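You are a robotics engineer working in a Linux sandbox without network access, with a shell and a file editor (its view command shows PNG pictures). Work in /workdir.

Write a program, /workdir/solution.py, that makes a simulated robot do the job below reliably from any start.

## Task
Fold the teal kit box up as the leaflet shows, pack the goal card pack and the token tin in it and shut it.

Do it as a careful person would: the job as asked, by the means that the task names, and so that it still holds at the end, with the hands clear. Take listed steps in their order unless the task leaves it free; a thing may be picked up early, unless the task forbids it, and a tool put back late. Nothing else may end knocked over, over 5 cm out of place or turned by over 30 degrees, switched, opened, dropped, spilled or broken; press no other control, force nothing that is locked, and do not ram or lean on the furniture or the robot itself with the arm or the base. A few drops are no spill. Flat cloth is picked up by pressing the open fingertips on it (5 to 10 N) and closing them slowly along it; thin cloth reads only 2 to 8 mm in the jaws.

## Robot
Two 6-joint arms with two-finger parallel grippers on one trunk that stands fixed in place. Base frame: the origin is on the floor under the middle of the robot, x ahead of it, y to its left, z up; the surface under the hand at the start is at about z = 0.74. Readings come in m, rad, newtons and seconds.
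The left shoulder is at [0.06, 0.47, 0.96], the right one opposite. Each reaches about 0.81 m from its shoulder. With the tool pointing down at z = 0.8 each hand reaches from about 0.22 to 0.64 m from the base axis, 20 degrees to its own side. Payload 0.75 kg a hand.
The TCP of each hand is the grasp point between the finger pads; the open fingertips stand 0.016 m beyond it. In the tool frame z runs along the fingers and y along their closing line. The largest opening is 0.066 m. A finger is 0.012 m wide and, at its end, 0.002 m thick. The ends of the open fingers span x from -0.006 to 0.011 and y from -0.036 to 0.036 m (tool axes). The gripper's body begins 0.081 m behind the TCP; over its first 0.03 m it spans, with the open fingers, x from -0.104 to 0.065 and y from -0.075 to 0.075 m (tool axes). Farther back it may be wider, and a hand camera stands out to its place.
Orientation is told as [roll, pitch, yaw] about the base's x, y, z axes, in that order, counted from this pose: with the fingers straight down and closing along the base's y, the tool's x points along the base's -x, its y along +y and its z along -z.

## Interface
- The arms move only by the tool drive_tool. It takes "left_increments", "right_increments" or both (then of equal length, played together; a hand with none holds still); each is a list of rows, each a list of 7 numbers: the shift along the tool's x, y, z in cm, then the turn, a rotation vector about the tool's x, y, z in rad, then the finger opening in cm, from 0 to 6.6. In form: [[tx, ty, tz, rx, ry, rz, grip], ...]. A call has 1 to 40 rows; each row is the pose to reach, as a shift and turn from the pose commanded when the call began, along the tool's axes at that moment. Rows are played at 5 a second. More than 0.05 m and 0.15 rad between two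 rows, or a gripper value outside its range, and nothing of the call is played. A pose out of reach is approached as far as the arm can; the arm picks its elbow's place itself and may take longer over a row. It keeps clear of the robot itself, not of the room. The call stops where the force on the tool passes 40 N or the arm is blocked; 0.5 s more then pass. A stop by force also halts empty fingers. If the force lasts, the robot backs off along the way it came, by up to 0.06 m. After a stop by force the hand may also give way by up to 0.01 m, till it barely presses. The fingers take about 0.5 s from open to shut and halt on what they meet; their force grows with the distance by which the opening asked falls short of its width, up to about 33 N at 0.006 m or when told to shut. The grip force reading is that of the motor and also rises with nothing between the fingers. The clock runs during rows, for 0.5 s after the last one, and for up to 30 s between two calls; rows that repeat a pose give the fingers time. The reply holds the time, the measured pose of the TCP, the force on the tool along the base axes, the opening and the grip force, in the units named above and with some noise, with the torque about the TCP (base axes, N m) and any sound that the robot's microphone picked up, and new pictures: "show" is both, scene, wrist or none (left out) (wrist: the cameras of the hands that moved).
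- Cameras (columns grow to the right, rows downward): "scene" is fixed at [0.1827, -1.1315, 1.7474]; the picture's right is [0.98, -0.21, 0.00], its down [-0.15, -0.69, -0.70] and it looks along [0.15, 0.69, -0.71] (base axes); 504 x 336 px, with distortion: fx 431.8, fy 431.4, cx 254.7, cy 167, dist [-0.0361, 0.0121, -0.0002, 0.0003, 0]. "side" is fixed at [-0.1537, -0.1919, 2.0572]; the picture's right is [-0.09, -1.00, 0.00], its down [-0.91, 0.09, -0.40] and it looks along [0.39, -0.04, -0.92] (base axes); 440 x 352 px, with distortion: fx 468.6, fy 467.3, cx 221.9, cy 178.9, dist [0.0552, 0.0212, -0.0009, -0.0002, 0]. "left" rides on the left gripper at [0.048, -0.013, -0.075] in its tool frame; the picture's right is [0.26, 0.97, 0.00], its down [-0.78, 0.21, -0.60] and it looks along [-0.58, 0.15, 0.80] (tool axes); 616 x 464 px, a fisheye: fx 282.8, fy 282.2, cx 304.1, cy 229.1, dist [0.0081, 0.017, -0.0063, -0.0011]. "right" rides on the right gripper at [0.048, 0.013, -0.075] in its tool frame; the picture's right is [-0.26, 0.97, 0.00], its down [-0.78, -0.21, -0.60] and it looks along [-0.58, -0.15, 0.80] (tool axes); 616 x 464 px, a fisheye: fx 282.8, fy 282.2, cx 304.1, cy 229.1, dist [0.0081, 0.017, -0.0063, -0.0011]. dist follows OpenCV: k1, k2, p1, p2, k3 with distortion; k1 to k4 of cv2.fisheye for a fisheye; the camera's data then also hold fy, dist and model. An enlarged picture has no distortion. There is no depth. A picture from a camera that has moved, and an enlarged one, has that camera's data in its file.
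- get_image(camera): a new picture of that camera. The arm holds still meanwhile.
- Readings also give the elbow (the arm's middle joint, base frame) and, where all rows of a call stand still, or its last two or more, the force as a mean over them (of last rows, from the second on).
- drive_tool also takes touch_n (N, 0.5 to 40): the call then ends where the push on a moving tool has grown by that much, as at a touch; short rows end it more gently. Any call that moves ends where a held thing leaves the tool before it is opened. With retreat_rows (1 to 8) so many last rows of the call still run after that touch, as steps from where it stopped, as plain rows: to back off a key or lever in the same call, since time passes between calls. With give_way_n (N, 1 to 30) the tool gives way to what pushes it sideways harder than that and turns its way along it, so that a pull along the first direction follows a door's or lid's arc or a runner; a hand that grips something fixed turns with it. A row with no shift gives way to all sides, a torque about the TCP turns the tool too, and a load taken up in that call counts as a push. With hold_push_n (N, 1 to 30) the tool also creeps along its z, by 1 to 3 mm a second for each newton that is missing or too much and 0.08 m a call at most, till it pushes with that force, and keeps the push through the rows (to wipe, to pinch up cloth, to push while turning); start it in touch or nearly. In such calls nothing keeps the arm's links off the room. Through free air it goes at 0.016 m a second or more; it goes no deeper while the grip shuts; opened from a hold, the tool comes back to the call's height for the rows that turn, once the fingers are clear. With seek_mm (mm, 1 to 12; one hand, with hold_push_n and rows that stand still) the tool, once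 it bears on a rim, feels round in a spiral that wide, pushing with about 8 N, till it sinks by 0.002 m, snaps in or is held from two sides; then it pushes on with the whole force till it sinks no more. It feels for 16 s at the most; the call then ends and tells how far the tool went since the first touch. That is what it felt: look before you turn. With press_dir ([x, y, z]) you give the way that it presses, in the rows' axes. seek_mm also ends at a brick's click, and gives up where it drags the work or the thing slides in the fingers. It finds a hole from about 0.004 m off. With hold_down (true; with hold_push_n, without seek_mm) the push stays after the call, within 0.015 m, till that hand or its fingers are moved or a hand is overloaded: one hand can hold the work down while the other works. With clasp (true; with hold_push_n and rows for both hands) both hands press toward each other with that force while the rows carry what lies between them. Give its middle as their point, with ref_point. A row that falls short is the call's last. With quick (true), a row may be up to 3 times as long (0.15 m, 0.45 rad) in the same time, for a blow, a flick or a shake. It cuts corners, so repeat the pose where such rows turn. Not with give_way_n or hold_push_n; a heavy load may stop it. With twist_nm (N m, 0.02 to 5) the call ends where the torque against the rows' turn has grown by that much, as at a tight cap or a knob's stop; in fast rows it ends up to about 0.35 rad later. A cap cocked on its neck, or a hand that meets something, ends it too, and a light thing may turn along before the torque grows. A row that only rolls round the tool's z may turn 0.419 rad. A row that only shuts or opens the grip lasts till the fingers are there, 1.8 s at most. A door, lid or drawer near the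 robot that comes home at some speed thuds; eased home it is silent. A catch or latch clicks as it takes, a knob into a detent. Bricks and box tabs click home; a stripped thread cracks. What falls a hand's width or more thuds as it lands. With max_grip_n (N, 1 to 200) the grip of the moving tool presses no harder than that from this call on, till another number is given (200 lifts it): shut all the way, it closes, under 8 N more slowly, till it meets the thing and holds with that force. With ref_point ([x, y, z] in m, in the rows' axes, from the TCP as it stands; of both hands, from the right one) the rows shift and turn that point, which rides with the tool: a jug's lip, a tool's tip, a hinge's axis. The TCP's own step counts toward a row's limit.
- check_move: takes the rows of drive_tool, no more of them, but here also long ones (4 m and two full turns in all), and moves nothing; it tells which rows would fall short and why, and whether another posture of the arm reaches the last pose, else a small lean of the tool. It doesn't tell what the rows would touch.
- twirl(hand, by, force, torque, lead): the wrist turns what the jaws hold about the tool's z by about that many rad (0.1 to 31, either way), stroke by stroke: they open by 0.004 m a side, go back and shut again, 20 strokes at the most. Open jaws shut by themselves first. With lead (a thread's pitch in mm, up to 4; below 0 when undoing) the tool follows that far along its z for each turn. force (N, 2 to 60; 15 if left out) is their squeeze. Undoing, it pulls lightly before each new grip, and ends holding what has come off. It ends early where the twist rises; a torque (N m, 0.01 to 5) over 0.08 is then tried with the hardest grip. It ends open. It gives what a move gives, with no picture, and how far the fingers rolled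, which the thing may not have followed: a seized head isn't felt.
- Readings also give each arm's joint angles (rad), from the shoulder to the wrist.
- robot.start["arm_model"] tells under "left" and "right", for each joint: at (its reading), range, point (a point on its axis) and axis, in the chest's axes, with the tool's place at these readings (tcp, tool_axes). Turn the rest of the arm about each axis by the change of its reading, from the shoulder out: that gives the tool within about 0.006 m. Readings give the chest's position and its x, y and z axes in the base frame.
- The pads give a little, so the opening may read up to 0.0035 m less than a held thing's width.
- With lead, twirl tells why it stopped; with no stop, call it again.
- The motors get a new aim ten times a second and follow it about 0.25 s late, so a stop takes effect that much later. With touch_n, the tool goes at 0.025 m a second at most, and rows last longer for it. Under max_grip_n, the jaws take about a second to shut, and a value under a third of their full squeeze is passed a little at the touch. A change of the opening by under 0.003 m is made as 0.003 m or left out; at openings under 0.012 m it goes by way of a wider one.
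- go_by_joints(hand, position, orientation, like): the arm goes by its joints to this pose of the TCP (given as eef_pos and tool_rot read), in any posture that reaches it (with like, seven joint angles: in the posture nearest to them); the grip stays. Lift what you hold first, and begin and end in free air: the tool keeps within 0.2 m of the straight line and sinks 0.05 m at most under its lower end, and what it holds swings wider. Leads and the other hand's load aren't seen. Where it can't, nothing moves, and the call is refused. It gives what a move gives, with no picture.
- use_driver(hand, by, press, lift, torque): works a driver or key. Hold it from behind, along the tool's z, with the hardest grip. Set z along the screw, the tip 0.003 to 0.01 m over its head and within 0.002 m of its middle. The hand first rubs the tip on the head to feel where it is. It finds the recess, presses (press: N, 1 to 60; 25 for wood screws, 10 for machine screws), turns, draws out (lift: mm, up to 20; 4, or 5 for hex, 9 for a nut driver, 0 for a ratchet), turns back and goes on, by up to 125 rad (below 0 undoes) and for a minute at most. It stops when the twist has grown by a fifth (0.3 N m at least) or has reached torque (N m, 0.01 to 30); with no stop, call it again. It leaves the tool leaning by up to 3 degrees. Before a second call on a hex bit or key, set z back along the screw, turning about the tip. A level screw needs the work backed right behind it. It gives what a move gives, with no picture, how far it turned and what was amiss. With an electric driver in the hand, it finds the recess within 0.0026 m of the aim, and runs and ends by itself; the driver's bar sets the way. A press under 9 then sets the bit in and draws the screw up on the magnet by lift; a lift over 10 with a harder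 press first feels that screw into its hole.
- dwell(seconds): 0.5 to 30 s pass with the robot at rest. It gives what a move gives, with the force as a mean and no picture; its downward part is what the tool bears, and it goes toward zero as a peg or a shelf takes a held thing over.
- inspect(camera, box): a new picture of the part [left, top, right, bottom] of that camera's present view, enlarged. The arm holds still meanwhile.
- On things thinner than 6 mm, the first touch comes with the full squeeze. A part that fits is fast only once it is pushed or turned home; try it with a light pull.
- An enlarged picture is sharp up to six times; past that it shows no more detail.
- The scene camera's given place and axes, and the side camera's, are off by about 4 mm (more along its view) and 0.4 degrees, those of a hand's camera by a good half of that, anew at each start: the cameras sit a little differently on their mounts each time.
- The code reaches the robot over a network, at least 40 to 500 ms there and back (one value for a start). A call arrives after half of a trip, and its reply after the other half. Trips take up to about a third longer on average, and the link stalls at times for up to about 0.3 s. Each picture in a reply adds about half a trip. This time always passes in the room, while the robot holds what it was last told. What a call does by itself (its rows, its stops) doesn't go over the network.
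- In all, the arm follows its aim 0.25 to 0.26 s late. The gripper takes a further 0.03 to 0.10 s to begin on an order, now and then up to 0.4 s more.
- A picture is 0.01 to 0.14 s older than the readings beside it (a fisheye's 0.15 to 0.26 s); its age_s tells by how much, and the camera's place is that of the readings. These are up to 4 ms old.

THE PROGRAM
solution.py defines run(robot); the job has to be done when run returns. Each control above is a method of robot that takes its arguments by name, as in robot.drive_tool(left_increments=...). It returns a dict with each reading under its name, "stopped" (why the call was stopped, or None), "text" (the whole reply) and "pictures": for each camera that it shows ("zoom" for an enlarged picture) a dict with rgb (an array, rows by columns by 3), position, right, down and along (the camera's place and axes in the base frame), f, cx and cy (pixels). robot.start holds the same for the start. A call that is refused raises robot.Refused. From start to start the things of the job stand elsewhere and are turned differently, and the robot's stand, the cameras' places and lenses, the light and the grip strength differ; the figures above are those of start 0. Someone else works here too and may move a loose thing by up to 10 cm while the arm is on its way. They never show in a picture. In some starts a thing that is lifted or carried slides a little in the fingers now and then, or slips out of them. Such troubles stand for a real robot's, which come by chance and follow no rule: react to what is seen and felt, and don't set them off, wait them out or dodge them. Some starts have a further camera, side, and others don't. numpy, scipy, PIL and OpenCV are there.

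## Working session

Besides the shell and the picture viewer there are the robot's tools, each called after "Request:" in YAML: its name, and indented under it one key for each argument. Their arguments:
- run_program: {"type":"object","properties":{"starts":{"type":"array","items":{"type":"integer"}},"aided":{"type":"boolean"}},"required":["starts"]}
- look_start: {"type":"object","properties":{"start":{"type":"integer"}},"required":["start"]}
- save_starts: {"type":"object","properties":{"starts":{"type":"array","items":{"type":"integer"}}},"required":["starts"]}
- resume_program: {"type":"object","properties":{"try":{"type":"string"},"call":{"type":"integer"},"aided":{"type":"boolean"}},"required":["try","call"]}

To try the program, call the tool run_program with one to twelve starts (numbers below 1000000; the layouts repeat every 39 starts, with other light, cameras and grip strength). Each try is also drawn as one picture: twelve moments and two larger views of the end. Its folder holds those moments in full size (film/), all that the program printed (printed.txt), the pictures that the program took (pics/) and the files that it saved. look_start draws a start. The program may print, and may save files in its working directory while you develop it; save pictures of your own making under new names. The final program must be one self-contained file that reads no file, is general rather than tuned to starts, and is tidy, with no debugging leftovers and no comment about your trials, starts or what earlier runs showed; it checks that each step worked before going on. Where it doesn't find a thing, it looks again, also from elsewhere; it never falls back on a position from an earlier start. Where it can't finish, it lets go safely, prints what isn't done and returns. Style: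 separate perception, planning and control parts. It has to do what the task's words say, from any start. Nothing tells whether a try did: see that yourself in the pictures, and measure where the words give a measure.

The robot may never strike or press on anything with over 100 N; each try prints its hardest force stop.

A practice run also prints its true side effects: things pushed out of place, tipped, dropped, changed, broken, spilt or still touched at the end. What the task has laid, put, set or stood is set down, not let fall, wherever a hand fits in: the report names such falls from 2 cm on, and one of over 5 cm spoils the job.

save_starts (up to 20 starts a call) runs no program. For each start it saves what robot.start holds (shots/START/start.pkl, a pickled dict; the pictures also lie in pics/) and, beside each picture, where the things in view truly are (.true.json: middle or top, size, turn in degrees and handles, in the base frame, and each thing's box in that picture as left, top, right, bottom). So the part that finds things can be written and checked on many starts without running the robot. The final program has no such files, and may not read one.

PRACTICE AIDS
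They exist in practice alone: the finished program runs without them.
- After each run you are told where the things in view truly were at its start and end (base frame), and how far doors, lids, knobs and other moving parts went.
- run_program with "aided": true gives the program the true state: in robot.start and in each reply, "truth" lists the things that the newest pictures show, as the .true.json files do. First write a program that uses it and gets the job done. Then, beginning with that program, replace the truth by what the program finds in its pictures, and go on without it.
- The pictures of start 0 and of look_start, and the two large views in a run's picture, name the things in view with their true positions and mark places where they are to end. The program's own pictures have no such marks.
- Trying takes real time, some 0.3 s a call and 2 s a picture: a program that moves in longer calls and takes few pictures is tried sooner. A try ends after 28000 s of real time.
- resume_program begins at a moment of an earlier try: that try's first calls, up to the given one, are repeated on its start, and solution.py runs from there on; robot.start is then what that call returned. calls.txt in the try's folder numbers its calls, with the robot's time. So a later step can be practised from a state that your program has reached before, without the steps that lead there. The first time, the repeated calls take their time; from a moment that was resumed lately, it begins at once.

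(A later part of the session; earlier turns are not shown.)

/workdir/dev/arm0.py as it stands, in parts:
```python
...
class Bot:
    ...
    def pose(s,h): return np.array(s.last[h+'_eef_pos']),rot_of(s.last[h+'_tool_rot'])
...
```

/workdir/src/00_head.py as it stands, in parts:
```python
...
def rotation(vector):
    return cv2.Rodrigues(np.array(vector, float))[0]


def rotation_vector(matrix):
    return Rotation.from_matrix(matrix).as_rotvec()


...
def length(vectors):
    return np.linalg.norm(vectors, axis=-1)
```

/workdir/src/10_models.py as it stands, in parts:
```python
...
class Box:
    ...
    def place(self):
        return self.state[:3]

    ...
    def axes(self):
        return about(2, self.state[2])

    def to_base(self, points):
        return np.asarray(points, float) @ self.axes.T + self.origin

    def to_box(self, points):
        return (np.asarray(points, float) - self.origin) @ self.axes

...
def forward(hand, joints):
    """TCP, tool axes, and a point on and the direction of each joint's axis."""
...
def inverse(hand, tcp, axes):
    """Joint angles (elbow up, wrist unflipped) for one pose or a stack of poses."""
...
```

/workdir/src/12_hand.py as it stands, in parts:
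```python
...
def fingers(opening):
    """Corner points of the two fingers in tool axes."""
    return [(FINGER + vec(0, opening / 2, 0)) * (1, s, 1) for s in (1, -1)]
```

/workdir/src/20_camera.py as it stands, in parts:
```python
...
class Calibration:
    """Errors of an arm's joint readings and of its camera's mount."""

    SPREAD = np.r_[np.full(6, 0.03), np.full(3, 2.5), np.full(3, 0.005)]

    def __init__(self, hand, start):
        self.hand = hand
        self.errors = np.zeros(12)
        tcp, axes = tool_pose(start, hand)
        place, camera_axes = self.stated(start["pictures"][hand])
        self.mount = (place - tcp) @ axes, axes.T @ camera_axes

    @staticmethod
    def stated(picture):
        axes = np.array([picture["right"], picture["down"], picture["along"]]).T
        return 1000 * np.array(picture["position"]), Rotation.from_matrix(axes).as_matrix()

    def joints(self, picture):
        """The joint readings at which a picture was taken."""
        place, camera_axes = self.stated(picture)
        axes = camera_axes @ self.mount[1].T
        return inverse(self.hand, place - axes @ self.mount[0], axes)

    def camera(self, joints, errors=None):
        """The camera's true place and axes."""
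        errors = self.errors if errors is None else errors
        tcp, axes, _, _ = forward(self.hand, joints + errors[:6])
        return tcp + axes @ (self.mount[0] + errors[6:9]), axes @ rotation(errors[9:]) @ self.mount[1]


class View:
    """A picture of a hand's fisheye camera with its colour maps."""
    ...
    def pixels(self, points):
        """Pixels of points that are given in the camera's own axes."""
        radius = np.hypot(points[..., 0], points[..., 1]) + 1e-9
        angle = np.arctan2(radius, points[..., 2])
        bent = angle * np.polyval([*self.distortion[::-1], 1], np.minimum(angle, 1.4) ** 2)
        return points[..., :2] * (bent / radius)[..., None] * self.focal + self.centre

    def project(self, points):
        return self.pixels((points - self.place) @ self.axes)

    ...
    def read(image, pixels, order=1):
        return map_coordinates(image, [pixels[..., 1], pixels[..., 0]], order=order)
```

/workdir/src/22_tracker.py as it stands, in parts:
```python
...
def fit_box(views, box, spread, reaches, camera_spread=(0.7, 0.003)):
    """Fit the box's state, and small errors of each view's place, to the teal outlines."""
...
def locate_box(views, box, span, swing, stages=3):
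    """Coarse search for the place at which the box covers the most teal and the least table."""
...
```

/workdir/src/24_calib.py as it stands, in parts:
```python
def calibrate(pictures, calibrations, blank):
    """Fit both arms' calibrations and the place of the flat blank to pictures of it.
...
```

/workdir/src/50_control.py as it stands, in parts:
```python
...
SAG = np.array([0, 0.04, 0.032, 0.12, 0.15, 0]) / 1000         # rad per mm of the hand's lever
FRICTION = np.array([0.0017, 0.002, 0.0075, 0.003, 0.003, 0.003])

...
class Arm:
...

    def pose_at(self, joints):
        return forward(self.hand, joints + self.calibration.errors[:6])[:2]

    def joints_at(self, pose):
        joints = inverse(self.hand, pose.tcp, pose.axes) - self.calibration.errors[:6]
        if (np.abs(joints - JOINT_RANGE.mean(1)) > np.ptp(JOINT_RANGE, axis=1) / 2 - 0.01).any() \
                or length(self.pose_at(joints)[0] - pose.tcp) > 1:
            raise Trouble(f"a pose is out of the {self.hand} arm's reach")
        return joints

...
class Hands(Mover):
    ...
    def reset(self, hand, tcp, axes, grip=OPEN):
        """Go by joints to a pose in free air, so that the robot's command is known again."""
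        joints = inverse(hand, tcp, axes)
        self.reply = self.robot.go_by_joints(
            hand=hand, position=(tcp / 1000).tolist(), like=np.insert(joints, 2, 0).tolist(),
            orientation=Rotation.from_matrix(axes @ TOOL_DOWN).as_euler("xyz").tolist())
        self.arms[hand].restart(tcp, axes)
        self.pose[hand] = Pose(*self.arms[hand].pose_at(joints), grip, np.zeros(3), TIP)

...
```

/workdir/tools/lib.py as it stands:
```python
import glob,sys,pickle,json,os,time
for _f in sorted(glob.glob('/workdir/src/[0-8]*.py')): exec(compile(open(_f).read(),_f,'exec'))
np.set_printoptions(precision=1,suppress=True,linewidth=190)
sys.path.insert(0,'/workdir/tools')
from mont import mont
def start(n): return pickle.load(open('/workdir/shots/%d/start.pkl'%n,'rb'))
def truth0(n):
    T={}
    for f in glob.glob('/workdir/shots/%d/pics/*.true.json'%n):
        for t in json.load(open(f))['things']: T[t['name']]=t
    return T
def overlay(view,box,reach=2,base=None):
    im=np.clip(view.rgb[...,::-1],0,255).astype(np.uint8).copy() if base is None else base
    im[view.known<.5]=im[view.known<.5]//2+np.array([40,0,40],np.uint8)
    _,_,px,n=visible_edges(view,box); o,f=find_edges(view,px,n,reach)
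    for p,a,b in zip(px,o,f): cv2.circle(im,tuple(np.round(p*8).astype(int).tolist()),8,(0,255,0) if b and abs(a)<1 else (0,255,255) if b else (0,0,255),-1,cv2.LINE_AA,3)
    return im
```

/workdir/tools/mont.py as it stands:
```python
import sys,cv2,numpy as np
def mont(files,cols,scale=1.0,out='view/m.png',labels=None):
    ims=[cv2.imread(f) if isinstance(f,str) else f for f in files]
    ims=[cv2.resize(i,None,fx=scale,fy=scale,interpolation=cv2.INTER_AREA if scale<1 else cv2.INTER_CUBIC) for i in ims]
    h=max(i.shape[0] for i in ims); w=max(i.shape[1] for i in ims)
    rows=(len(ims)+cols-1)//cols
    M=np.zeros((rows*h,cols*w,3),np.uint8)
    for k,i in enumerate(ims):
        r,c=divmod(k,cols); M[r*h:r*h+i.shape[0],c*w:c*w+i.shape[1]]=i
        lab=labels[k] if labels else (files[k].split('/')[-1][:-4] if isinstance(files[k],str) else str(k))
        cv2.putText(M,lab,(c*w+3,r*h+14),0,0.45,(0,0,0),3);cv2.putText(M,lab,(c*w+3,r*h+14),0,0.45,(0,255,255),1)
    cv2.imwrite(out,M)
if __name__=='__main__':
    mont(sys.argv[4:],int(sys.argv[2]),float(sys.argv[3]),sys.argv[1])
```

View /workdir/view/a.png

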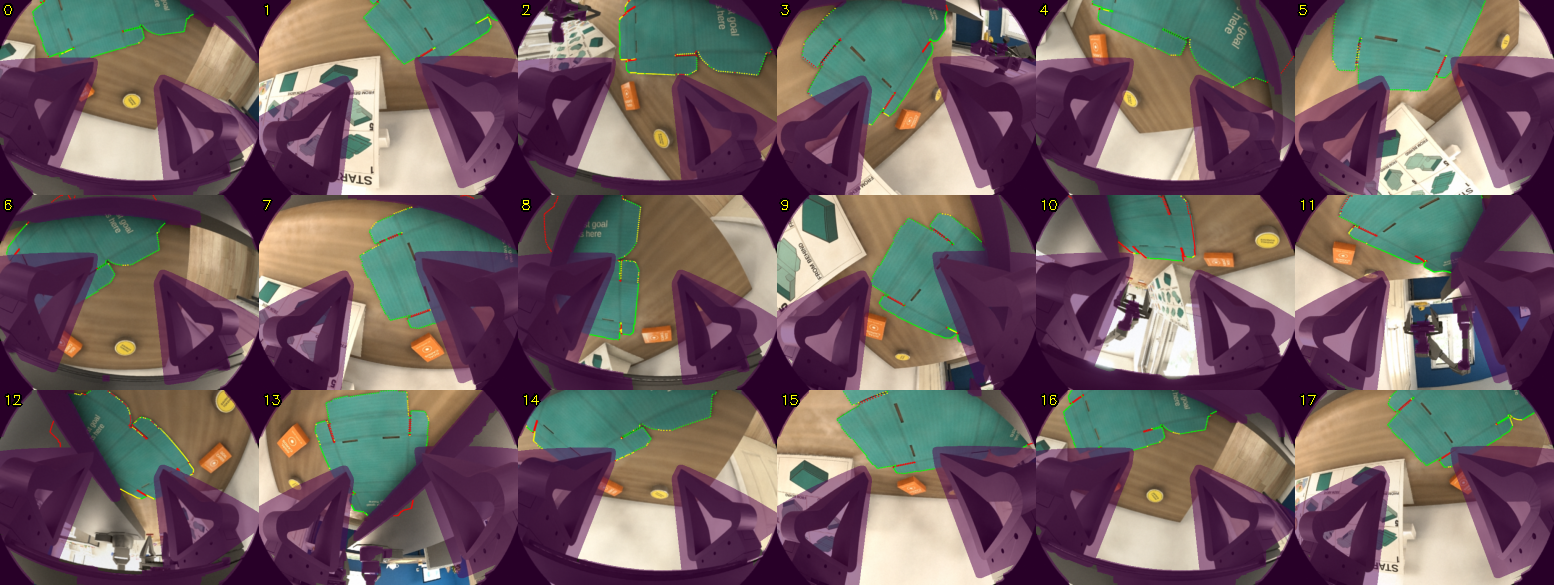

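```bash
cd /workdir; cat > /tmp/t4.py <<'E'
exec(open('/workdir/tools/lib.py').read())
ALL={}
for n in (0,2,5,6,12,15,16,18):
    st,P,pl=pickle.load(open('runs/047_start%d/survey.pkl'%n,'rb')); cal={h:Calibration(h,st) for h in HANDS}
    b,m=calibrate(P,cal,Box(pl)); S=[]
    for h,p in P:
        v=View(p,cal[h]); c0,A0=v.place.copy(),v.axes.copy()
        f=fit_box([v],b,np.full(17,1e-3),(8,5,3,2,2),(10,.03))
        tip0=c0-A0@cal[h].mount[1].T@(cal[h].mount[0]-TIP); tip=v.place-v.axes@cal[h].mount[1].T@(cal[h].mount[0]-TIP)
        sd=np.sqrt(np.diag(np.linalg.inv(f.information+1e-6*np.eye(6))))
        S.append((h,v.joints,b.to_box(v.place),b.axes.T@v.axes,f.information,f.matched.sum()))
        if n in(2,16): print(n,h[0],f.matched.sum(),tip-tip0,rotation_vector(v.axes@A0.T)/DEG,'sd',sd[:3],sd[3:]/DEG,np.round(v.joints/DEG).astype(int))
    ALL[n]=(cal,b,S)
    T=truth0(n)['teal kit box']; ALL[n]=({h:cal[h].mount for h in HANDS},b.place,S,[T['centre'][0]*1000,T['centre'][1]*1000,T['yaw']])
pickle.dump(ALL,open('/tmp/sight.pkl','wb'))
E
python3 /tmp/t4.py
```

```text
2 l 201 [-1.2 -1.9 -0.1] [ 0.1 -0.2  0.1] sd [1.7 2.1 1. ] [0.3 0.3 0.1] [51 17 85  0 79 51]
2 r 130 [-0.   1.4  0.8] [-0.3  0.1  0.1] sd [3.7 3.1 2.4] [0.5 0.7 0.1] [-51  18  85   0  78 -51]
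2 l 218 [-0.5 -0.4 -0.8] [-0.2 -0.2  0. ] sd [1.1 0.9 1. ] [0.2 0.1 0.2] [ 28   7 137  82  43 -40]
2 r 250 [-0.9  0.1  0.5] [-0.  -0.  -0.1] sd [0.7 0.6 1. ] [0.2 0.1 0.1] [-41  13 127 -87  36  33]
2 l 173 [-0.1  0.8  0.4] [ 0.1 -0.   0.1] sd [0.5 1.  1.4] [0.1 0.2 0.1] [ 58   3 132 -26  21 113]
2 r 193 [-0.1 -0.3 -0.3] [ 0.  -0.1 -0. ] sd [1.7 1.  2.5] [0.2 0.6 0.2] [ -64   13  117   26   27 -118]
2 l 183 [-0.3 -1.1  0.4] [ 0.2 -0.3  0.1] sd [1.  1.3 1. ] [0.3 0.2 0.1] [44 21 96 10 81 26]
2 r 125 [0.3 0.8 0.5] [ 0.1  0.  -0.1] sd [3.7 2.6 1.6] [0.5 0.8 0.2] [-51  32  78 -12  87 -33]
2 l 199 [-0.2 -0.8  0.6] [ 0.2 -0.   0.1] sd [1.2 0.7 1.1] [0.1 0.3 0.1] [ 47  14 107  -2  64 -22]
2 r 243 [-0.   0.3 -0.1] [-0.1 -0.  -0. ] sd [1.1 0.7 1.4] [0.2 0.3 0.1] [-54  24  91   1  70  16]
2 l 209 [-1.3 -0.8 -1. ] [-0.1  0.1 -0.5] sd [0.7 0.5 1.1] [0.2 0.2 0.1] [  28    3  134   70   42 -117]
2 r 236 [-1.8 -1.7  0. ] [-0.  -0.2 -0. ] sd [1.5 1.  1. ] [0.2 0.2 0.1] [-41   9 125 -71  35 107]
2 l 201 [-1.6 -0.7 -0.7] [ 0.3 -0.2  0. ] sd [1.3 1.1 1.3] [0.3 0.2 0.1] [ 41   7 109  17  63 -92]
2 r 213 [0.9 0.4 0.2] [-0.1  0.1 -0. ] sd [0.8 1.2 1.5] [0.3 0.1 0.1] [-49  16  96 -16  65  82]
2 l 190 [-0.2  1.1 -1.5] [ 0.  -0.3  0.1] sd [0.5 0.8 0.6] [0.1 0.1 0.1] [ 65   4 129 -34  33  72]
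2 r 139 [-0.7  0.6  0.6] [-0.4 -0.4  0. ] sd [1.  1.1 1. ] [0.2 0.3 0.2] [-70  15 113  31  39 -72]
2 l 202 [-1.2 -1.2  0.1] [ 0.  -0.2  0. ] sd [1.5 2.  1.3] [0.3 0.3 0.1] [50  8 97  0 75 50]
2 r 172 [-1.   2.4  1.7] [-0.5 -0.2  0. ] sd [3.6 2.7 1.3] [0.4 0.6 0.1] [-57  20  80   0  80 -57]
16 l 184 [ 0.5  0.4 -0.8] [-0.1  0.1 -0. ] sd [2.8 2.2 1. ] [0.3 0.5 0.1] [51 17 85  0 79 51]
16 r 140 [-1.1  1.2  0.4] [-0.3 -0.2 -0.1] sd [4.1 2.8 1.8] [0.5 0.8 0.1] [-51  18  85   0  79 -51]
16 l 205 [ 0.3 -0.2  0.4] [-0.2  0.6 -0.1] sd [1.  0.6 1.2] [0.2 0.3 0.1] [ 31   5 139  85  42 -41]
16 r 182 [-1.2  1.2  0.4] [-0.1 -0.1 -0.1] sd [0.8 0.8 1.4] [0.2 0.3 0.1] [-42  11 131 -90  35  36]
16 l 166 [-1.1 -0.3  0.5] [ 0.3 -0.4  0.1] sd [2.5 1.7 1.3] [0.5 0.7 0.1] [ 61   2 133 -29  22 118]
16 r 125 [-0.3 -0.1 -0.2] [ 0.1 -0.1  0.1] sd [1.4 2.1 1.6] [0.4 0.4 0.3] [ -67   12  120   28   27 -122]
16 l 113 [ 0.9 -0.3  0.7] [-0.   0.2  0.1] sd [5.7 1.3 1.4] [0.2 1.3 0.2] [46 20 97 10 80 28]
16 r 115 [-1.2  0.4  0.5] [-0.1 -0.1  0. ] sd [3.6 3.1 1.5] [0.7 0.8 0.2] [-52  29  83 -12  84 -34]
16 l 174 [ 0.3 -1.1  1.2] [0.1 0.3 0. ] sd [2.6 1.1 1.3] [0.3 0.6 0.1] [ 49  12 109  -2  63 -20]
16 r 190 [-0.2  0.1  0.4] [-0.1  0.1 -0.1] sd [1.7 1.  1. ] [0.2 0.4 0.1] [-55  21  95   1  69  14]
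16 l 175 [-2.2  1.4  1.2] [-0.2  0.5 -0.3] sd [1.2 0.9 2. ] [0.2 0.2 0.1] [  31    1  137   71   40 -116]
16 r 149 [-0.8  2.   0.2] [-0.2  0.1 -0. ] sd [2.  1.1 2.3] [0.3 0.5 0.2] [-42   8 128 -74  34 109]
16 l 165 [-0.4 -0.1  0.1] [-0.   0.6 -0.1] sd [1.7 1.  1.7] [0.3 0.3 0.1] [ 43   6 111  17  62 -89]
16 r 166 [-1.1  0.2 -0. ] [-0.1 -0.1  0.1] sd [2.  1.1 0.8] [0.2 0.4 0.1] [-50  15  98 -16  64  82]
16 l 123 [-1.1  0.4  0.2] [-0.2 -0.7 -0.2] sd [1.4 0.9 1.1] [0.2 0.4 0.1] [ 69   4 130 -35  34  76]
16 r 105 [-0.  -0.3 -0.3] [ 0.2 -0.1  0.2] sd [0.6 1.3 1.4] [0.2 0.2 0.2] [-73  13 116  32  39 -75]
16 l 147 [ 1.1  0.1 -0.3] [-0.   0.1 -0.1] sd [2.6 2.3 1.5] [0.3 0.5 0.1] [53  7 98  0 74 53]
16 r 172 [0.4 2.2 0.5] [-0.6 -0.  -0.2] sd [2.8 2.7 1.4] [0.4 0.5 0.1] [-58  18  83   0  79 -58]
```

```bash
cd /workdir; cat > /tmp/t5.py <<'E'
exec(open('/workdir/tools/lib.py').read())
ALL=pickle.load(open('/tmp/sight.pkl','rb'))
def pj(h,q,pt):
    tcp,axes,piv,d=forward(h,q); return np.cross(d,tcp+axes@pt-piv).T
for use in ((0,0),(1,0),(0,1),(1,1)):
  print('use',use)
  for n,(mount,pl,S,tr) in ALL.items():
    Wt=[];M=[];SG=[];prev={}
    for h,q,p,A,I,m in S:
        lever=-np.cross(np.eye(3),-110*A[:,2]).T; wob=np.block([[0.4*np.eye(3),0.002*lever],[np.zeros((3,3)),0.002*np.eye(3)]])
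        Wt.append(np.linalg.inv(np.linalg.cholesky(.3*np.linalg.inv(I+1e-6*np.eye(6))+wob@wob.T))); M.append(-pj(h,q,vec(0,0,-120))[2]/1000); SG.append(np.sign(q-prev.get(h,q))); prev[h]=q
    def res(x,raw=False):
        box=Box(x[:3]); out=[]
        for (h,q,p,A,I,m),W,Mi,sg in zip(S,Wt,M,SG):
            y=x[3:].reshape(2,24)[HANDS.index(h)]; tcp,ax,_,_=forward(h,q+y[:6]+use[0]*y[12:18]*Mi+use[1]*y[18:]*sg)
            c=tcp+ax@(mount[h][0]+y[6:9]); Ac=ax@rotation(y[9:12])@mount[h][1]
            e=np.r_[box.to_base(p)-c,rotation_vector(box.axes@A@Ac.T)]
            out.append(np.r_[e[:3]+np.cross(e[3:],tcp+ax@TIP-c),e[3:]/DEG] if raw else W@e)
        return np.array(out) if raw else np.r_[np.ravel(out),x[3:]/sp]
    sp=np.tile(np.r_[[.02]*3,[.05]*3,[2.5]*3,[.005]*3,[.1]*6,[.005]*6],2)
    r=least_squares(res,np.r_[pl,np.zeros(48)],x_scale=np.r_[5,5,1,sp]); e=res(r.x,True); y=r.x[3:].reshape(2,24)
    print(n,'cost %3.0f'%(2*r.cost),'tip rms',np.sqrt((e[:,:3]**2).mean(0)),'box',r.x[:3]-tr,'mount',y[:,6:9].ravel(),*(['flex',np.round(y[:,13:17].ravel()*100).astype(int)] if use[0] else []),*(['lash',(y[:,18:]/DEG).ravel()] if use==(0,1) else []))
E
python3 /tmp/t5.py | sed 's/   */ /g'
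```

```text
use (0, 0)
0 cost 100 tip rms [0.9 0.7 0.6] box [-3.8 -1. -0.2] mount [ 3.2 1.3 -0.8 -1.7 0.6 -0.6]
2 cost 126 tip rms [0.6 1. 0.7] box [ 0.5 -0.9 -0.9] mount [ 2.6 0.9 -1.3 2.5 3.1 -8.8]
5 cost 53 tip rms [0.7 0.5 0.7] box [0.9 6.1 0.6] mount [-0.1 -0.3 -3.7 -0.4 0.3 -2.4]
6 cost 103 tip rms [0.8 0.8 0.8] box [ 5.1 0.1 -0.2] mount [-2. 1.4 -1.8 -2.3 1.5 1.4]
12 cost 104 tip rms [0.8 0.8 0.8] box [-6.9 5.7 1. ] mount [-0. 0.1 0.9 0.8 -0.4 -0.3]
15 cost 119 tip rms [0.8 0.9 0.7] box [ 4.4 -1.5 -0.3] mount [-0.7 -0.1 2.5 0. 0.6 -1.3]
16 cost 79 tip rms [0.7 0.8 0.5] box [ 1.9 -2.8 0.6] mount [ 2.6 -0.2 -6.8 -1.1 2.2 2.1]
18 cost 123 tip rms [0.7 1. 0.7] box [ 4.5 -0.4 0.3] mount [-2.5 1.6 -3.4 2.5 0.3 -1.4]
use (1, 0)
0 cost 89 tip rms [0.9 0.6 0.6] box [-3.9 -0.9 -0.3] mount [ 3. 1.3 -1. -1.5 0.6 -0.2] flex [-1 0 4 -9 3 -4 2 10]
2 cost 108 tip rms [0.5 0.9 0.7] box [ 0.5 -1.5 -0.9] mount [ 2.7 0.8 -0.8 2.6 3. -8.8] flex [ 0 -3 1 16 1 -2 -4 0]
5 cost 46 tip rms [0.6 0.5 0.6] box [0.9 5.8 0.6] mount [-0. -0.4 -3.5 -0.2 0.2 -2.6] flex [ 0 -1 -2 9 0 -1 -5 6]
6 cost 98 tip rms [0.7 0.8 0.7] box [ 5.6 0.5 -0.2] mount [-2. 1.5 -1.8 -2.4 1.5 1.7] flex [ 0 0 0 -1 -1 -2 3 2]
12 cost 90 tip rms [0.7 0.8 0.7] box [-6.7 6. 1. ] mount [ 0. 0.1 1.1 0.7 -0.4 -0.3] flex [-1 3 1 9 -2 0 0 6]
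15 cost 95 tip rms [0.7 0.8 0.6] box [ 4.4 -2.1 -0.4] mount [-0.8 -0.2 2.4 0.5 0.5 -1.1] flex [-2 0 -6 6 2 -3 -5 19]
16 cost 72 tip rms [0.7 0.7 0.5] box [ 1.5 -3.4 0.5] mount [ 2.5 -0.2 -6.9 -0.7 2.1 2.1] flex [-1 1 -5 -4 2 1 -1 8]
18 cost 114 tip rms [0.7 0.9 0.7] box [ 4.4 -0.8 0.3] mount [-2.5 1.6 -3.6 2.7 0.4 -1.3] flex [-1 0 -3 2 1 0 -1 11]
use (0, 1)
0 cost 93 tip rms [0.9 0.7 0.6] box [-3.3 -0.8 -0.2] mount [ 3.2 1.2 -0.5 -1.8 0.5 -0.6] lash [ 0. 0. 0. -0.1 -0. -0. -0. -0. 0. -0. 0. -0. ]
2 cost 113 tip rms [0.5 0.9 0.7] box [ 1.1 -1. -0.9] mount [ 2.4 1. -1.5 2.3 3. -9. ] lash [-0. -0. 0. 0.1 -0.1 0. -0. 0. 0. 0. 0. -0. ]
5 cost 48 tip rms [0.7 0.5 0.6] box [1.3 5.9 0.6] mount [-0.3 -0.3 -3.7 -0.4 0.2 -2.5] lash [-0. -0. -0. -0. 0. -0.1 0. -0. 0. 0. 0. -0. ]
6 cost 99 tip rms [0.7 0.8 0.8] box [ 5.1 0. -0.2] mount [-2.1 1.3 -1.7 -2.3 1.5 1.5] lash [ 0. 0. 0.1 0. 0.1 0. 0. -0. -0. -0. -0. -0. ]
12 cost 89 tip rms [0.8 0.8 0.7] box [-6.1 6. 1. ] mount [-0.1 0.3 0.5 0.5 -0.6 -0.5] lash [-0.1 -0.1 -0. -0. 0. -0.1 -0. -0. 0. 0. 0. -0.1]
15 cost 102 tip rms [0.8 0.9 0.6] box [ 5.3 -1.8 -0.3] mount [-0.9 -0.1 2.2 -0.1 0.4 -1.5] lash [-0. -0.1 -0. 0. 0. -0.1 -0. -0. 0. 0.1 0. -0.1]
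16 cost 73 tip rms [0.7 0.8 0.5] box [ 1.9 -3.2 0.6] mount [ 2.5 -0.2 -6.6 -1. 2.2 2. ] lash [ 0. -0. 0. 0. 0. 0. -0. 0. -0. -0. 0. -0.1]
18 cost 114 tip rms [0.7 0.9 0.7] box [ 5.3 -0.3 0.4] mount [-2.6 1.5 -3.4 2.4 0.2 -1.3] lash [-0. 0. 0.1 0. 0. -0. -0. 0. 0.1 0. -0. -0.1]
use (1, 1)
0 cost 83 tip rms [0.9 0.6 0.6] box [-3.7 -0.9 -0.3] mount [ 3. 1.3 -0.8 -1.5 0.6 -0.2] flex [-1 2 3 -9 3 -3 1 10]
2 cost 101 tip rms [0.5 0.8 0.7] box [ 0.7 -1.5 -0.9] mount [ 2.5 1. -1. 2.5 3. -9. ] flex [-1 -1 4 14 1 0 -4 1]
5 cost 44 tip rms [0.6 0.5 0.6] box [0.9 5.7 0.6] mount [-0.1 -0.4 -3.4 -0.2 0.1 -2.5] flex [ 0 -1 0 9 1 -1 -5 6]
6 cost 92 tip rms [0.7 0.8 0.7] box [ 5.3 0.3 -0.2] mount [-1.9 1.4 -1.7 -2.3 1.5 1.7] flex [ 1 1 -4 1 -1 -3 3 3]
12 cost 79 tip rms [0.7 0.8 0.6] box [-6.1 5.9 1. ] mount [ 0. 0.2 0.6 0.5 -0.6 -0.6] flex [ 0 4 -1 10 -1 2 1 5]
15 cost 87 tip rms [0.8 0.8 0.6] box [ 4.7 -1.8 -0.4] mount [-0.8 -0.1 2.2 0.4 0.4 -1.1] flex [-1 1 -4 4 3 -2 -2 19]
16 cost 68 tip rms [0.7 0.7 0.5] box [ 1.4 -3.5 0.5] mount [ 2.4 -0.2 -6.8 -0.6 2.1 2.1] flex [-1 2 -4 -4 2 0 0 8]
18 cost 104 tip rms [0.7 0.9 0.7] box [ 5.1 -0.6 0.3] mount [-2.6 1.5 -3.6 2.6 0.2 -1.3] flex [-1 2 -4 2 0 3 3 6]
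```

```bash
cd /workdir; cat > /tmp/t6.py <<'E'
exec(open('/workdir/tools/lib.py').read())
ALL=pickle.load(open('/tmp/sight.pkl','rb')); L0=LINKS.copy(); S0=dict(SHOULDER); ims=[]
for use in ((0,0,0),(1,0,0),(0,1,0),(0,0,1)):
  print('use',use)
  for n,(mount,pl,S,tr) in ALL.items():
    Wt=[]
    for h,q,p,A,I,m in S:
        lever=-np.cross(np.eye(3),-110*A[:,2]).T; wob=np.block([[0.4*np.eye(3),0.002*lever],[np.zeros((3,3)),0.002*np.eye(3)]])
        Wt.append(np.linalg.inv(np.linalg.cholesky(.3*np.linalg.inv(I+1e-6*np.eye(6))+wob@wob.T)))
    def res(x,raw=False):
        box=Box(x[:3]); out=[]
        for (h,q,p,A,I,m),W in zip(S,Wt):
            y=x[3:].reshape(2,24)[HANDS.index(h)]; LINKS[:]=L0; LINKS[1:3,2]+=use[1]*y[15:17]; SHOULDER[h]=S0[h]+use[0]*y[12:15]
            tcp,ax,_,_=forward(h,q+y[:6]+use[2]*y[18:]*(q-vec(np.sign(q[0])*.9,.2,1.9,0,1,0)))
            c=tcp+ax@(mount[h][0]+y[6:9]); Ac=ax@rotation(y[9:12])@mount[h][1]
            e=np.r_[box.to_base(p)-c,rotation_vector(box.axes@A@Ac.T)]
            out.append(np.r_[e[:3]+np.cross(e[3:],tcp+ax@TIP-c),e[3:]/DEG] if raw else W@e)
        return np.array(out) if raw else np.r_[np.ravel(out),x[3:]/sp]
    sp=np.tile(np.r_[[.02]*3,[.05]*3,[3]*3,[.005]*3,[4]*6,[.01]*6],2)
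    r=least_squares(res,np.r_[pl,np.zeros(48)],x_scale=np.r_[5,5,1,sp]); e=res(r.x,True); y=r.x[3:].reshape(2,24)
    print(n,'cost %3.0f'%(2*r.cost),'rms',np.sqrt((e[:,:3]**2).mean(0)),'box',r.x[:3]-tr,*(['base',y[:,12:15].ravel()] if use[0] else []),*(['link',y[:,15:17].ravel()] if use[1] else []),*(['gain',y[:,18:].ravel()*100] if use[2] else []))
    if use==(0,0,0):
        st,P,_=pickle.load(open('runs/047_start%d/survey.pkl'%n,'rb'))
        for k,h in enumerate(HANDS):
            c=Calibration(h,st); v=View(P[k][1],c); im=cv2.resize(np.clip(P[k][1]['rgb'][...,::-1]*1.0,0,255).astype(np.uint8),None,fx=4,fy=4,interpolation=cv2.INTER_CUBIC); crops=[]
            for f in fingers(66):
                px=v.pixels((f[:4]-c.mount[0]-y[k,6:9])@rotation(y[k,9:12])@c.mount[1])*4+1.5
                for p in px: cv2.circle(im,tuple(p.astype(int).tolist()),2,(0,0,255),-1)
                a=px.mean(0).astype(int); crops.append(im[a[1]-70:a[1]+70,a[0]-70:a[0]+70])
            ims.append(np.hstack(crops[::-1]))
mont(ims,4,1,'view/a.png')
E
python3 /tmp/t6.py | sed 's/   */ /g'
```

```text
use (0, 0, 0)
0 cost 99 rms [0.9 0.7 0.6] box [-3.8 -1. -0.2]
2 cost 121 rms [0.6 1. 0.7] box [ 0.5 -0.9 -0.9]
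5 cost 52 rms [0.7 0.5 0.7] box [1. 6.1 0.6]
6 cost 102 rms [0.8 0.8 0.8] box [ 5.1 0.1 -0.2]
12 cost 104 rms [0.8 0.8 0.8] box [-6.9 5.7 1. ]
15 cost 118 rms [0.8 0.9 0.7] box [ 4.4 -1.5 -0.3]
16 cost 75 rms [0.7 0.8 0.5] box [ 1.9 -2.8 0.6]
18 cost 122 rms [0.7 1. 0.7] box [ 4.5 -0.5 0.3]
use (1, 0, 0)
0 cost 95 rms [0.9 0.7 0.6] box [-3.8 0.1 -0.1] base [-1.1 -0.3 -2. 1.1 0.3 -0.1]
2 cost 95 rms [0.6 0.8 0.6] box [-0.8 1.7 -0.5] base [-2. -2.4 -4.4 2. 2.4 -0.1]
5 cost 45 rms [0.8 0.5 0.6] box [1.3 6.2 0.6] base [ 0.3 -1.4 -0.2 -0.3 1.4 1.2]
6 cost 89 rms [0.8 0.7 0.7] box [ 5. 0.2 -0.1] base [-1.9 0.1 2.1 1.9 -0.1 -2.9]
12 cost 74 rms [0.9 0.7 0.6] box [-6.6 4.2 0.8] base [ 0.4 -3.4 0.5 -0.4 3.4 -3.1]
15 cost 96 rms [0.8 0.8 0.6] box [ 4.9 -0.6 -0.3] base [ 0.2 -2.4 -1.1 -0.2 2.4 1.7]
16 cost 71 rms [0.6 0.8 0.5] box [ 2.1 -3.2 0.4] base [ 1.7 -0.5 0.3 -1.7 0.5 1.7]
18 cost 115 rms [0.8 0.9 0.7] box [ 3.7 -1.9 0.1] base [ 1.2 -1. 0.5 -1.2 1. -1.8]
use (0, 1, 0)
0 cost 97 rms [0.9 0.7 0.6] box [-3.4 -0.1 -0.2] link [-1.2 0.1 1.1 0.8]
2 cost 99 rms [0.6 0.8 0.6] box [ 0.8 1.6 -0.7] link [-2.6 1.4 3.3 2.1]
5 cost 45 rms [0.8 0.5 0.5] box [2. 6.2 0.6] link [1.2 1.1 2.7 0.6]
6 cost 89 rms [0.8 0.6 0.7] box [ 3.9 -1.4 -0.3] link [ 1.1 0.1 -3.8 -0.4]
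12 cost 85 rms [0.9 0.8 0.7] box [-4.6 4.3 0.8] link [3.4 2.4 0.3 2. ]
15 cost 99 rms [0.8 0.8 0.6] box [ 6. -1.1 -0.3] link [1.5 2.1 3.5 1.1]
16 cost 71 rms [0.6 0.8 0.5] box [ 2.3 -3.8 0.6] link [ 1.9 0.8 0.7 -1.1]
18 cost 117 rms [0.7 1. 0.7] box [ 4.2 -2.5 0.2] link [ 1.5 1.3 -1.9 -0.6]
use (0, 0, 1)
0 cost 83 rms [0.9 0.6 0.6] box [-4.8 -2.3 -0.4] gain [ 0. 0. 0.3 0. 0.1 0.1 1.1 0.5 0. -0. -0.4 0.3]
2 cost 105 rms [0.6 0.8 0.7] box [ 1.3 -1.2 -0.9] gain [-0. -0.6 0.1 0.1 -0.4 0.1 -0.4 0. 0.1 0.2 0.1 0. ]
5 cost 48 rms [0.7 0.5 0.6] box [1.7 5.4 0.6] gain [-0.4 -0.3 0.2 0.2 0.3 0. -0. -0.1 -0. 0.1 -0. -0. ]
6 cost 95 rms [0.7 0.8 0.8] box [ 5.5 0.8 -0.2] gain [ 0.4 0.3 0.2 -0.1 0.2 -0.1 -0.4 -0.2 0.2 0.1 0.2 0.1]
12 cost 88 rms [0.8 0.8 0.6] box [-5.8 6.8 1. ] gain [ 0.6 -0.4 0.1 -0.1 0. 0. -0.6 -0.7 0.1 0.2 0. -0. ]
15 cost 100 rms [0.8 0.9 0.6] box [ 5.6 -3.5 -0.5] gain [-0.5 -0.9 0.3 0.2 0.2 -0.1 0. -0.3 -0.3 0.2 -0.2 0.1]
16 cost 67 rms [0.6 0.8 0.5] box [ 1.9 -4.5 0.5] gain [-0.4 -0.6 0.1 0.2 0.2 -0. 0.1 -0.1 -0.3 0.1 0. 0.1]
18 cost 106 rms [0.7 0.9 0.7] box [ 4.2 -1.5 0.2] gain [ 0.1 0.1 0.3 0.1 0.2 -0. 0.5 -0.3 -0.4 0.1 -0.9 0.2]
```

View /workdir/view/a.png

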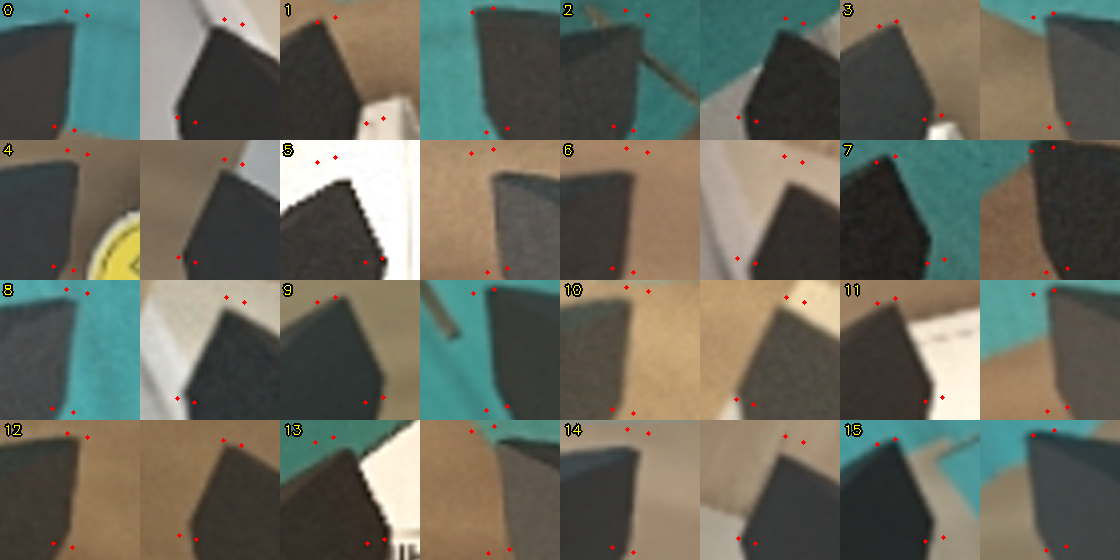

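```bash
cd /workdir; python3 - <<'E'
s=open('src/20_camera.py').read()
s=s.replace('''    """Errors of an arm's joint readings and of its camera's mount."""

    SPREAD = np.r_[np.full(6, 0.03), np.full(3, 2.5), np.full(3, 0.005)]
''','''    """Errors of an arm's joint readings (6), of its camera's mount (3 + 3) and of its foot (3)."""

    SPREAD = np.repeat([0.02, 0.05, 3.0, 0.005, 2.5], 3)
''').replace('np.zeros(12)','np.zeros(len(self.SPREAD))').replace('''    def camera(self, joints, errors=None):
        """The camera's true place and axes."""
        errors = self.errors if errors is None else errors
        tcp, axes, _, _ = forward(self.hand, joints + errors[:6])
        return tcp + axes @ (self.mount[0] + errors[6:9]), axes @ rotation(errors[9:]) @ self.mount[1]
''','''    def tool(self, joints):
        """The true TCP and tool axes at given joint readings."""
        tcp, axes, _, _ = forward(self.hand, joints + self.errors[:6])
        return tcp + self.errors[12:], axes

    def readings(self, tcp, axes):
        """The joint readings at which the tool truly has this pose."""
        return inverse(self.hand, tcp - self.errors[12:], axes) - self.errors[:6]

    def camera(self, joints):
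        """The camera's true place and axes."""
        tcp, axes = self.tool(joints)
        return tcp + axes @ (self.mount[0] + self.errors[6:9]), axes @ rotation(self.errors[9:12]) @ self.mount[1]
''')
open('src/20_camera.py','w').write(s)
s=open('src/50_control.py').read()
s=s.replace('''    def pose_at(self, joints):
        return forward(self.hand, joints + self.calibration.errors[:6])[:2]

''','').replace("inverse(self.hand, pose.tcp, pose.axes) - self.calibration.errors[:6]","self.calibration.readings(pose.tcp, pose.axes)").replace("self.pose_at(joints)[0] - pose","self.calibration.tool(joints)[0] - pose").replace('.pose_at(','.calibration.tool(')
s=s.replace("like=np.insert(joints, 2, 0).tolist(),","like=np.insert(joints * READING_SIGNS[hand], 2, 0).tolist(),").replace("FRICTION = ","READING_SIGNS = {LEFT: np.ones(6), RIGHT: vec(-1, 1, 1, -1, 1, -1)}\nFRICTION = ")
open('src/50_control.py','w').write(s)
E
cat > src/24_calib.py <<'E'
def sight_blank(view, blank, search):
    """Where a camera is in the frame of the flat blank, with a weight for that pose; None if unclear."""
    if search:
        blank, _ = locate_box([view], blank, 60, 14)
    reaches = (16, 10, 6, 4, 2, 2) if search else (8, 5, 3, 2, 2)
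    fit = fit_box([view], blank, np.full(len(blank.state), 1e-3), reaches, (30, 0.1))
    if fit.matched.sum() < 70:
        return None
    lever = np.cross(np.eye(3), 110 * view.axes[:, 2]).T
    wobble = np.block([[0.5 * np.eye(3), 0.002 * lever], [np.zeros((3, 3)), 0.002 * np.eye(3)]])
    noise = 0.4 * np.linalg.inv(fit.information + 1e-6 * np.eye(6)) + wobble @ wobble.T
    return blank.to_box(view.place), blank.axes.T @ view.axes, np.linalg.inv(np.linalg.cholesky(noise))


def calibrate(pictures, calibrations, blank):
    """Fit both arms' calibrations and the place of the flat blank to pictures of it.

    Returns the blank and the share of the pictures that agree with the result.
    """
    spread = np.tile(Calibration.SPREAD, 2)

    def misfits(values, sightings):
        box, rows = Box(values[:3]), []
        calibrations[LEFT].errors, calibrations[RIGHT].errors = values[3:].reshape(2, -1)
        for view, (place, axes, weight) in sightings:
            model_place, model_axes = calibrations[view.hand].camera(view.joints)
            rows.append(weight @ np.r_[box.to_base(place) - model_place,
                                       rotation_vector(box.axes @ axes @ model_axes.T)])
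        return np.r_[np.ravel(rows), values[3:] / spread]

    values = np.r_[blank.place, calibrations[LEFT].errors, calibrations[RIGHT].errors]
    for search in (True, False):
        views = [View(picture, calibrations[hand]) for hand, picture in pictures]
        sightings = [(view, seen) for view in views if (seen := sight_blank(view, blank, search))]
        for loss, scale in (("soft_l1", 3), ("cauchy", 4)):
            values = least_squares(misfits, values, x_scale=np.r_[5, 5, 1, spread], loss=loss, f_scale=scale,
                                   args=(sightings,), max_nfev=25).x
        blank = Box(values[:3])
        sizes = length(misfits(values, sightings)[:6 * len(sightings)].reshape(-1, 6))
    return blank, (sizes < 7).sum() / len(pictures)


E
cat > /tmp/t7.py <<'E'
exec(open('/workdir/tools/lib.py').read())
OUT={}; ims=[]
for n in (0,2,5,6,12,15,16,18):
    st,P,pl=pickle.load(open('runs/047_start%d/survey.pkl'%n,'rb')); cal={h:Calibration(h,st) for h in HANDS}; t=time.time()
    b,m=calibrate(P,cal,Box(pl)); print(n,b.place,m,'%.1fs'%(time.time()-t),cal[LEFT].errors[6:9],cal[RIGHT].errors[6:9],cal[LEFT].errors[12:],cal[RIGHT].errors[12:]); OUT[n]=(P,{h:cal[h].errors for h in HANDS},b.place)
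    V=[View(p,cal[h]) for h,p in P]; X,Y=np.meshgrid(np.arange(800,150,-3.),np.arange(480,-560,-3.),indexing='ij'); G=np.stack([X,Y,0*X+TABLE],-1); A=[]
    for v in V:
        px=v.project(G); k=v.read(v.known,px)>.99; c=np.stack([v.read(v.rgb[...,i],px) for i in range(3)],-1); c[~k]=np.nan; A.append(c)
    import warnings; warnings.simplefilter('ignore'); ims.append(np.nan_to_num(np.nanmedian(A,0))[...,::-1].astype(np.uint8))
mont(ims,4,1,'view/a.png'); pickle.dump(OUT,open('/tmp/surveys.pkl','wb'))
E
python3 /tmp/t7.py
```

```text
0 [ 322.2 -105.4   -3.1] 1.0 3.8s [ 3.1  1.2 -1.3] [-1.8  0.6 -0.7] [-0.4 -0.3 -1.8] [ 0.4  0.3 -0.2]
2 [319.7  34.8 -37.7] 1.0 4.7s [ 2.7  0.8 -3.3] [ 2.6  3.  -9.1] [-0.8 -2.2 -3.6] [ 0.8  2.2 -0.1]
5 [252.3  24.  -10.4] 1.0 3.6s [-0.1 -0.2 -3.9] [-0.2  0.1 -2.5] [ 0.1 -1.3 -0. ] [-0.1  1.3  1.3]
6 [ 332.9 -173.    24.8] 1.0 3.7s [-1.9  1.4 -1.3] [-2.3  1.6  0.4] [-0.7  0.2  1.7] [ 0.7 -0.2 -2.3]
12 [428.6   7.6  23.8] 1.0 3.7s [0.1 0.5 0.9] [ 0.9 -0.6 -1.4] [ 0.2 -3.2  0.6] [-0.2  3.2 -2.4]
15 [308.3 -32.5  11.7] 1.0 3.7s [-0.7  0.1  1.9] [ 0.2  0.3 -1.1] [ 0.1 -2.3 -1. ] [-0.1  2.3  1.7]
16 [265.   -5.   32.6] 1.0 4.1s [ 2.7  0.1 -6.9] [-1.   2.2  2.3] [ 0.7 -0.6  0.4] [-0.7  0.6  1.7]
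18 [ 334.5 -160.3   16.2] 1.0 3.9s [-2.5  1.7 -3.1] [ 2.5  0.4 -2.5] [ 0.5 -1.   0.5] [-0.5  1.  -1.4]
```

View /workdir/view/a.png

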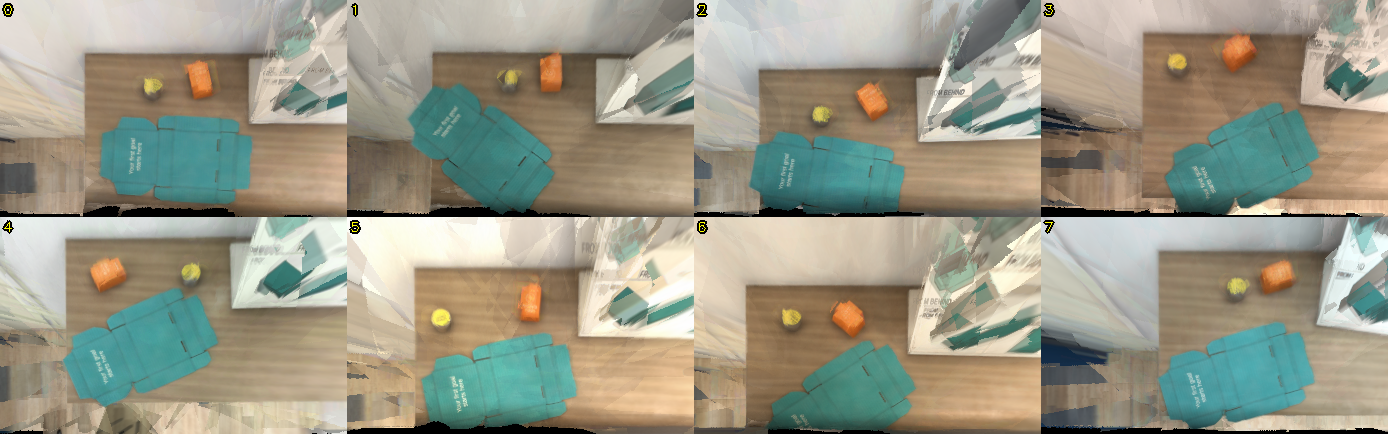

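```bash
cd /workdir; cat > /tmp/t8.py <<'E'
exec(open('/workdir/tools/lib.py').read())
np.set_printoptions(precision=2)
S=pickle.load(open('/tmp/surveys.pkl','rb')); ims=[]
for n,(P,err,pl) in S.items():
    st=start(n); cal={h:Calibration(h,st) for h in HANDS}
    for h in HANDS: cal[h].errors=err[h]
    T=truth0(n); off=pl[:2]-np.array(T['teal kit box']['centre'][:2])*1000; R={k:[] for k in('pack','tin','wood')}
    for k,(h,p) in enumerate(P):
        v=View(p,cal[h])
        for key,name,r,z in(('pack','goal card pack',24,19),('tin','token tin',19,19),('wood','token tin',60,0)):
            a=np.arange(0,360,15); X=np.c_[r*cos(a),r*sin(a),0*a+z]+[*(np.array(T[name]['centre'][:2])*1000+off),TABLE]; px=v.project(X); ok=v.read(v.known,px)>.99
            if ok.mean()>.7:
                c=np.median(np.stack([v.read(v.rgb[...,i],px[ok]) for i in range(3)],-1),0); R[key].append((c[1]/c[0],c[2]/c[1]))
        if k in(0,1) :
            c=np.array(T['token tin' if k==0 else 'goal card pack']['centre'][:2])*1000+off; X,Y=np.meshgrid(np.arange(70,-70,-1.),np.arange(70,-70,-1.),indexing='ij'); px=v.project(np.stack([X+c[0],Y+c[1],0*X+759],-1))
            ims.append(np.stack([v.read(v.rgb[...,i],px) for i in (2,1,0)],-1).astype(np.uint8))
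    print(n,*[f'{k} G/R {np.percentile(np.array(r)[:,0],[0,50,100])} B/G {np.percentile(np.array(r)[:,1],[0,50,100])}' for k,r in R.items()])
mont(ims,8,1,'view/a.png')
E
python3 /tmp/t8.py
```

```text
0 pack G/R [0.58 0.62 0.74] B/G [0.48 0.57 0.64] tin G/R [0.87 0.9  0.98] B/G [0.4  0.47 0.55] wood G/R [0.81 0.83 0.85] B/G [0.74 0.79 0.8 ]
2 pack G/R [0.61 0.62 0.66] B/G [0.51 0.57 0.64] tin G/R [0.87 0.89 0.9 ] B/G [0.38 0.45 0.55] wood G/R [0.82 0.85 0.86] B/G [0.73 0.76 0.78]
5 pack G/R [0.58 0.61 0.65] B/G [0.46 0.5  0.62] tin G/R [0.88 0.92 0.93] B/G [0.39 0.42 0.52] wood G/R [0.84 0.87 0.9 ] B/G [0.76 0.79 0.81]
6 pack G/R [0.53 0.6  0.65] B/G [0.47 0.56 0.67] tin G/R [0.82 0.83 0.87] B/G [0.39 0.43 0.54] wood G/R [0.77 0.78 0.79] B/G [0.75 0.76 0.77]
12 pack G/R [0.64 0.66 0.76] B/G [0.56 0.61 0.67] tin G/R [0.89 0.95 0.96] B/G [0.39 0.4  0.48] wood G/R [0.9  0.95 1.04] B/G [0.76 0.78 0.81]
15 pack G/R [0.58 0.65 0.87] B/G [0.48 0.56 0.63] tin G/R [0.87 0.99 1.  ] B/G [0.35 0.39 0.52] wood G/R [0.8  0.82 0.82] B/G [0.71 0.72 0.75]
16 pack G/R [0.57 0.59 0.66] B/G [0.44 0.52 0.61] tin G/R [0.83 0.85 0.87] B/G [0.34 0.39 0.5 ] wood G/R [0.78 0.79 0.8 ] B/G [0.7  0.71 0.72]
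18 pack G/R [0.63 0.69 0.73] B/G [0.49 0.63 0.66] tin G/R [0.93 0.95 0.98] B/G [0.38 0.46 0.54] wood G/R [0.86 0.89 0.91] B/G [0.79 0.81 0.82]
```

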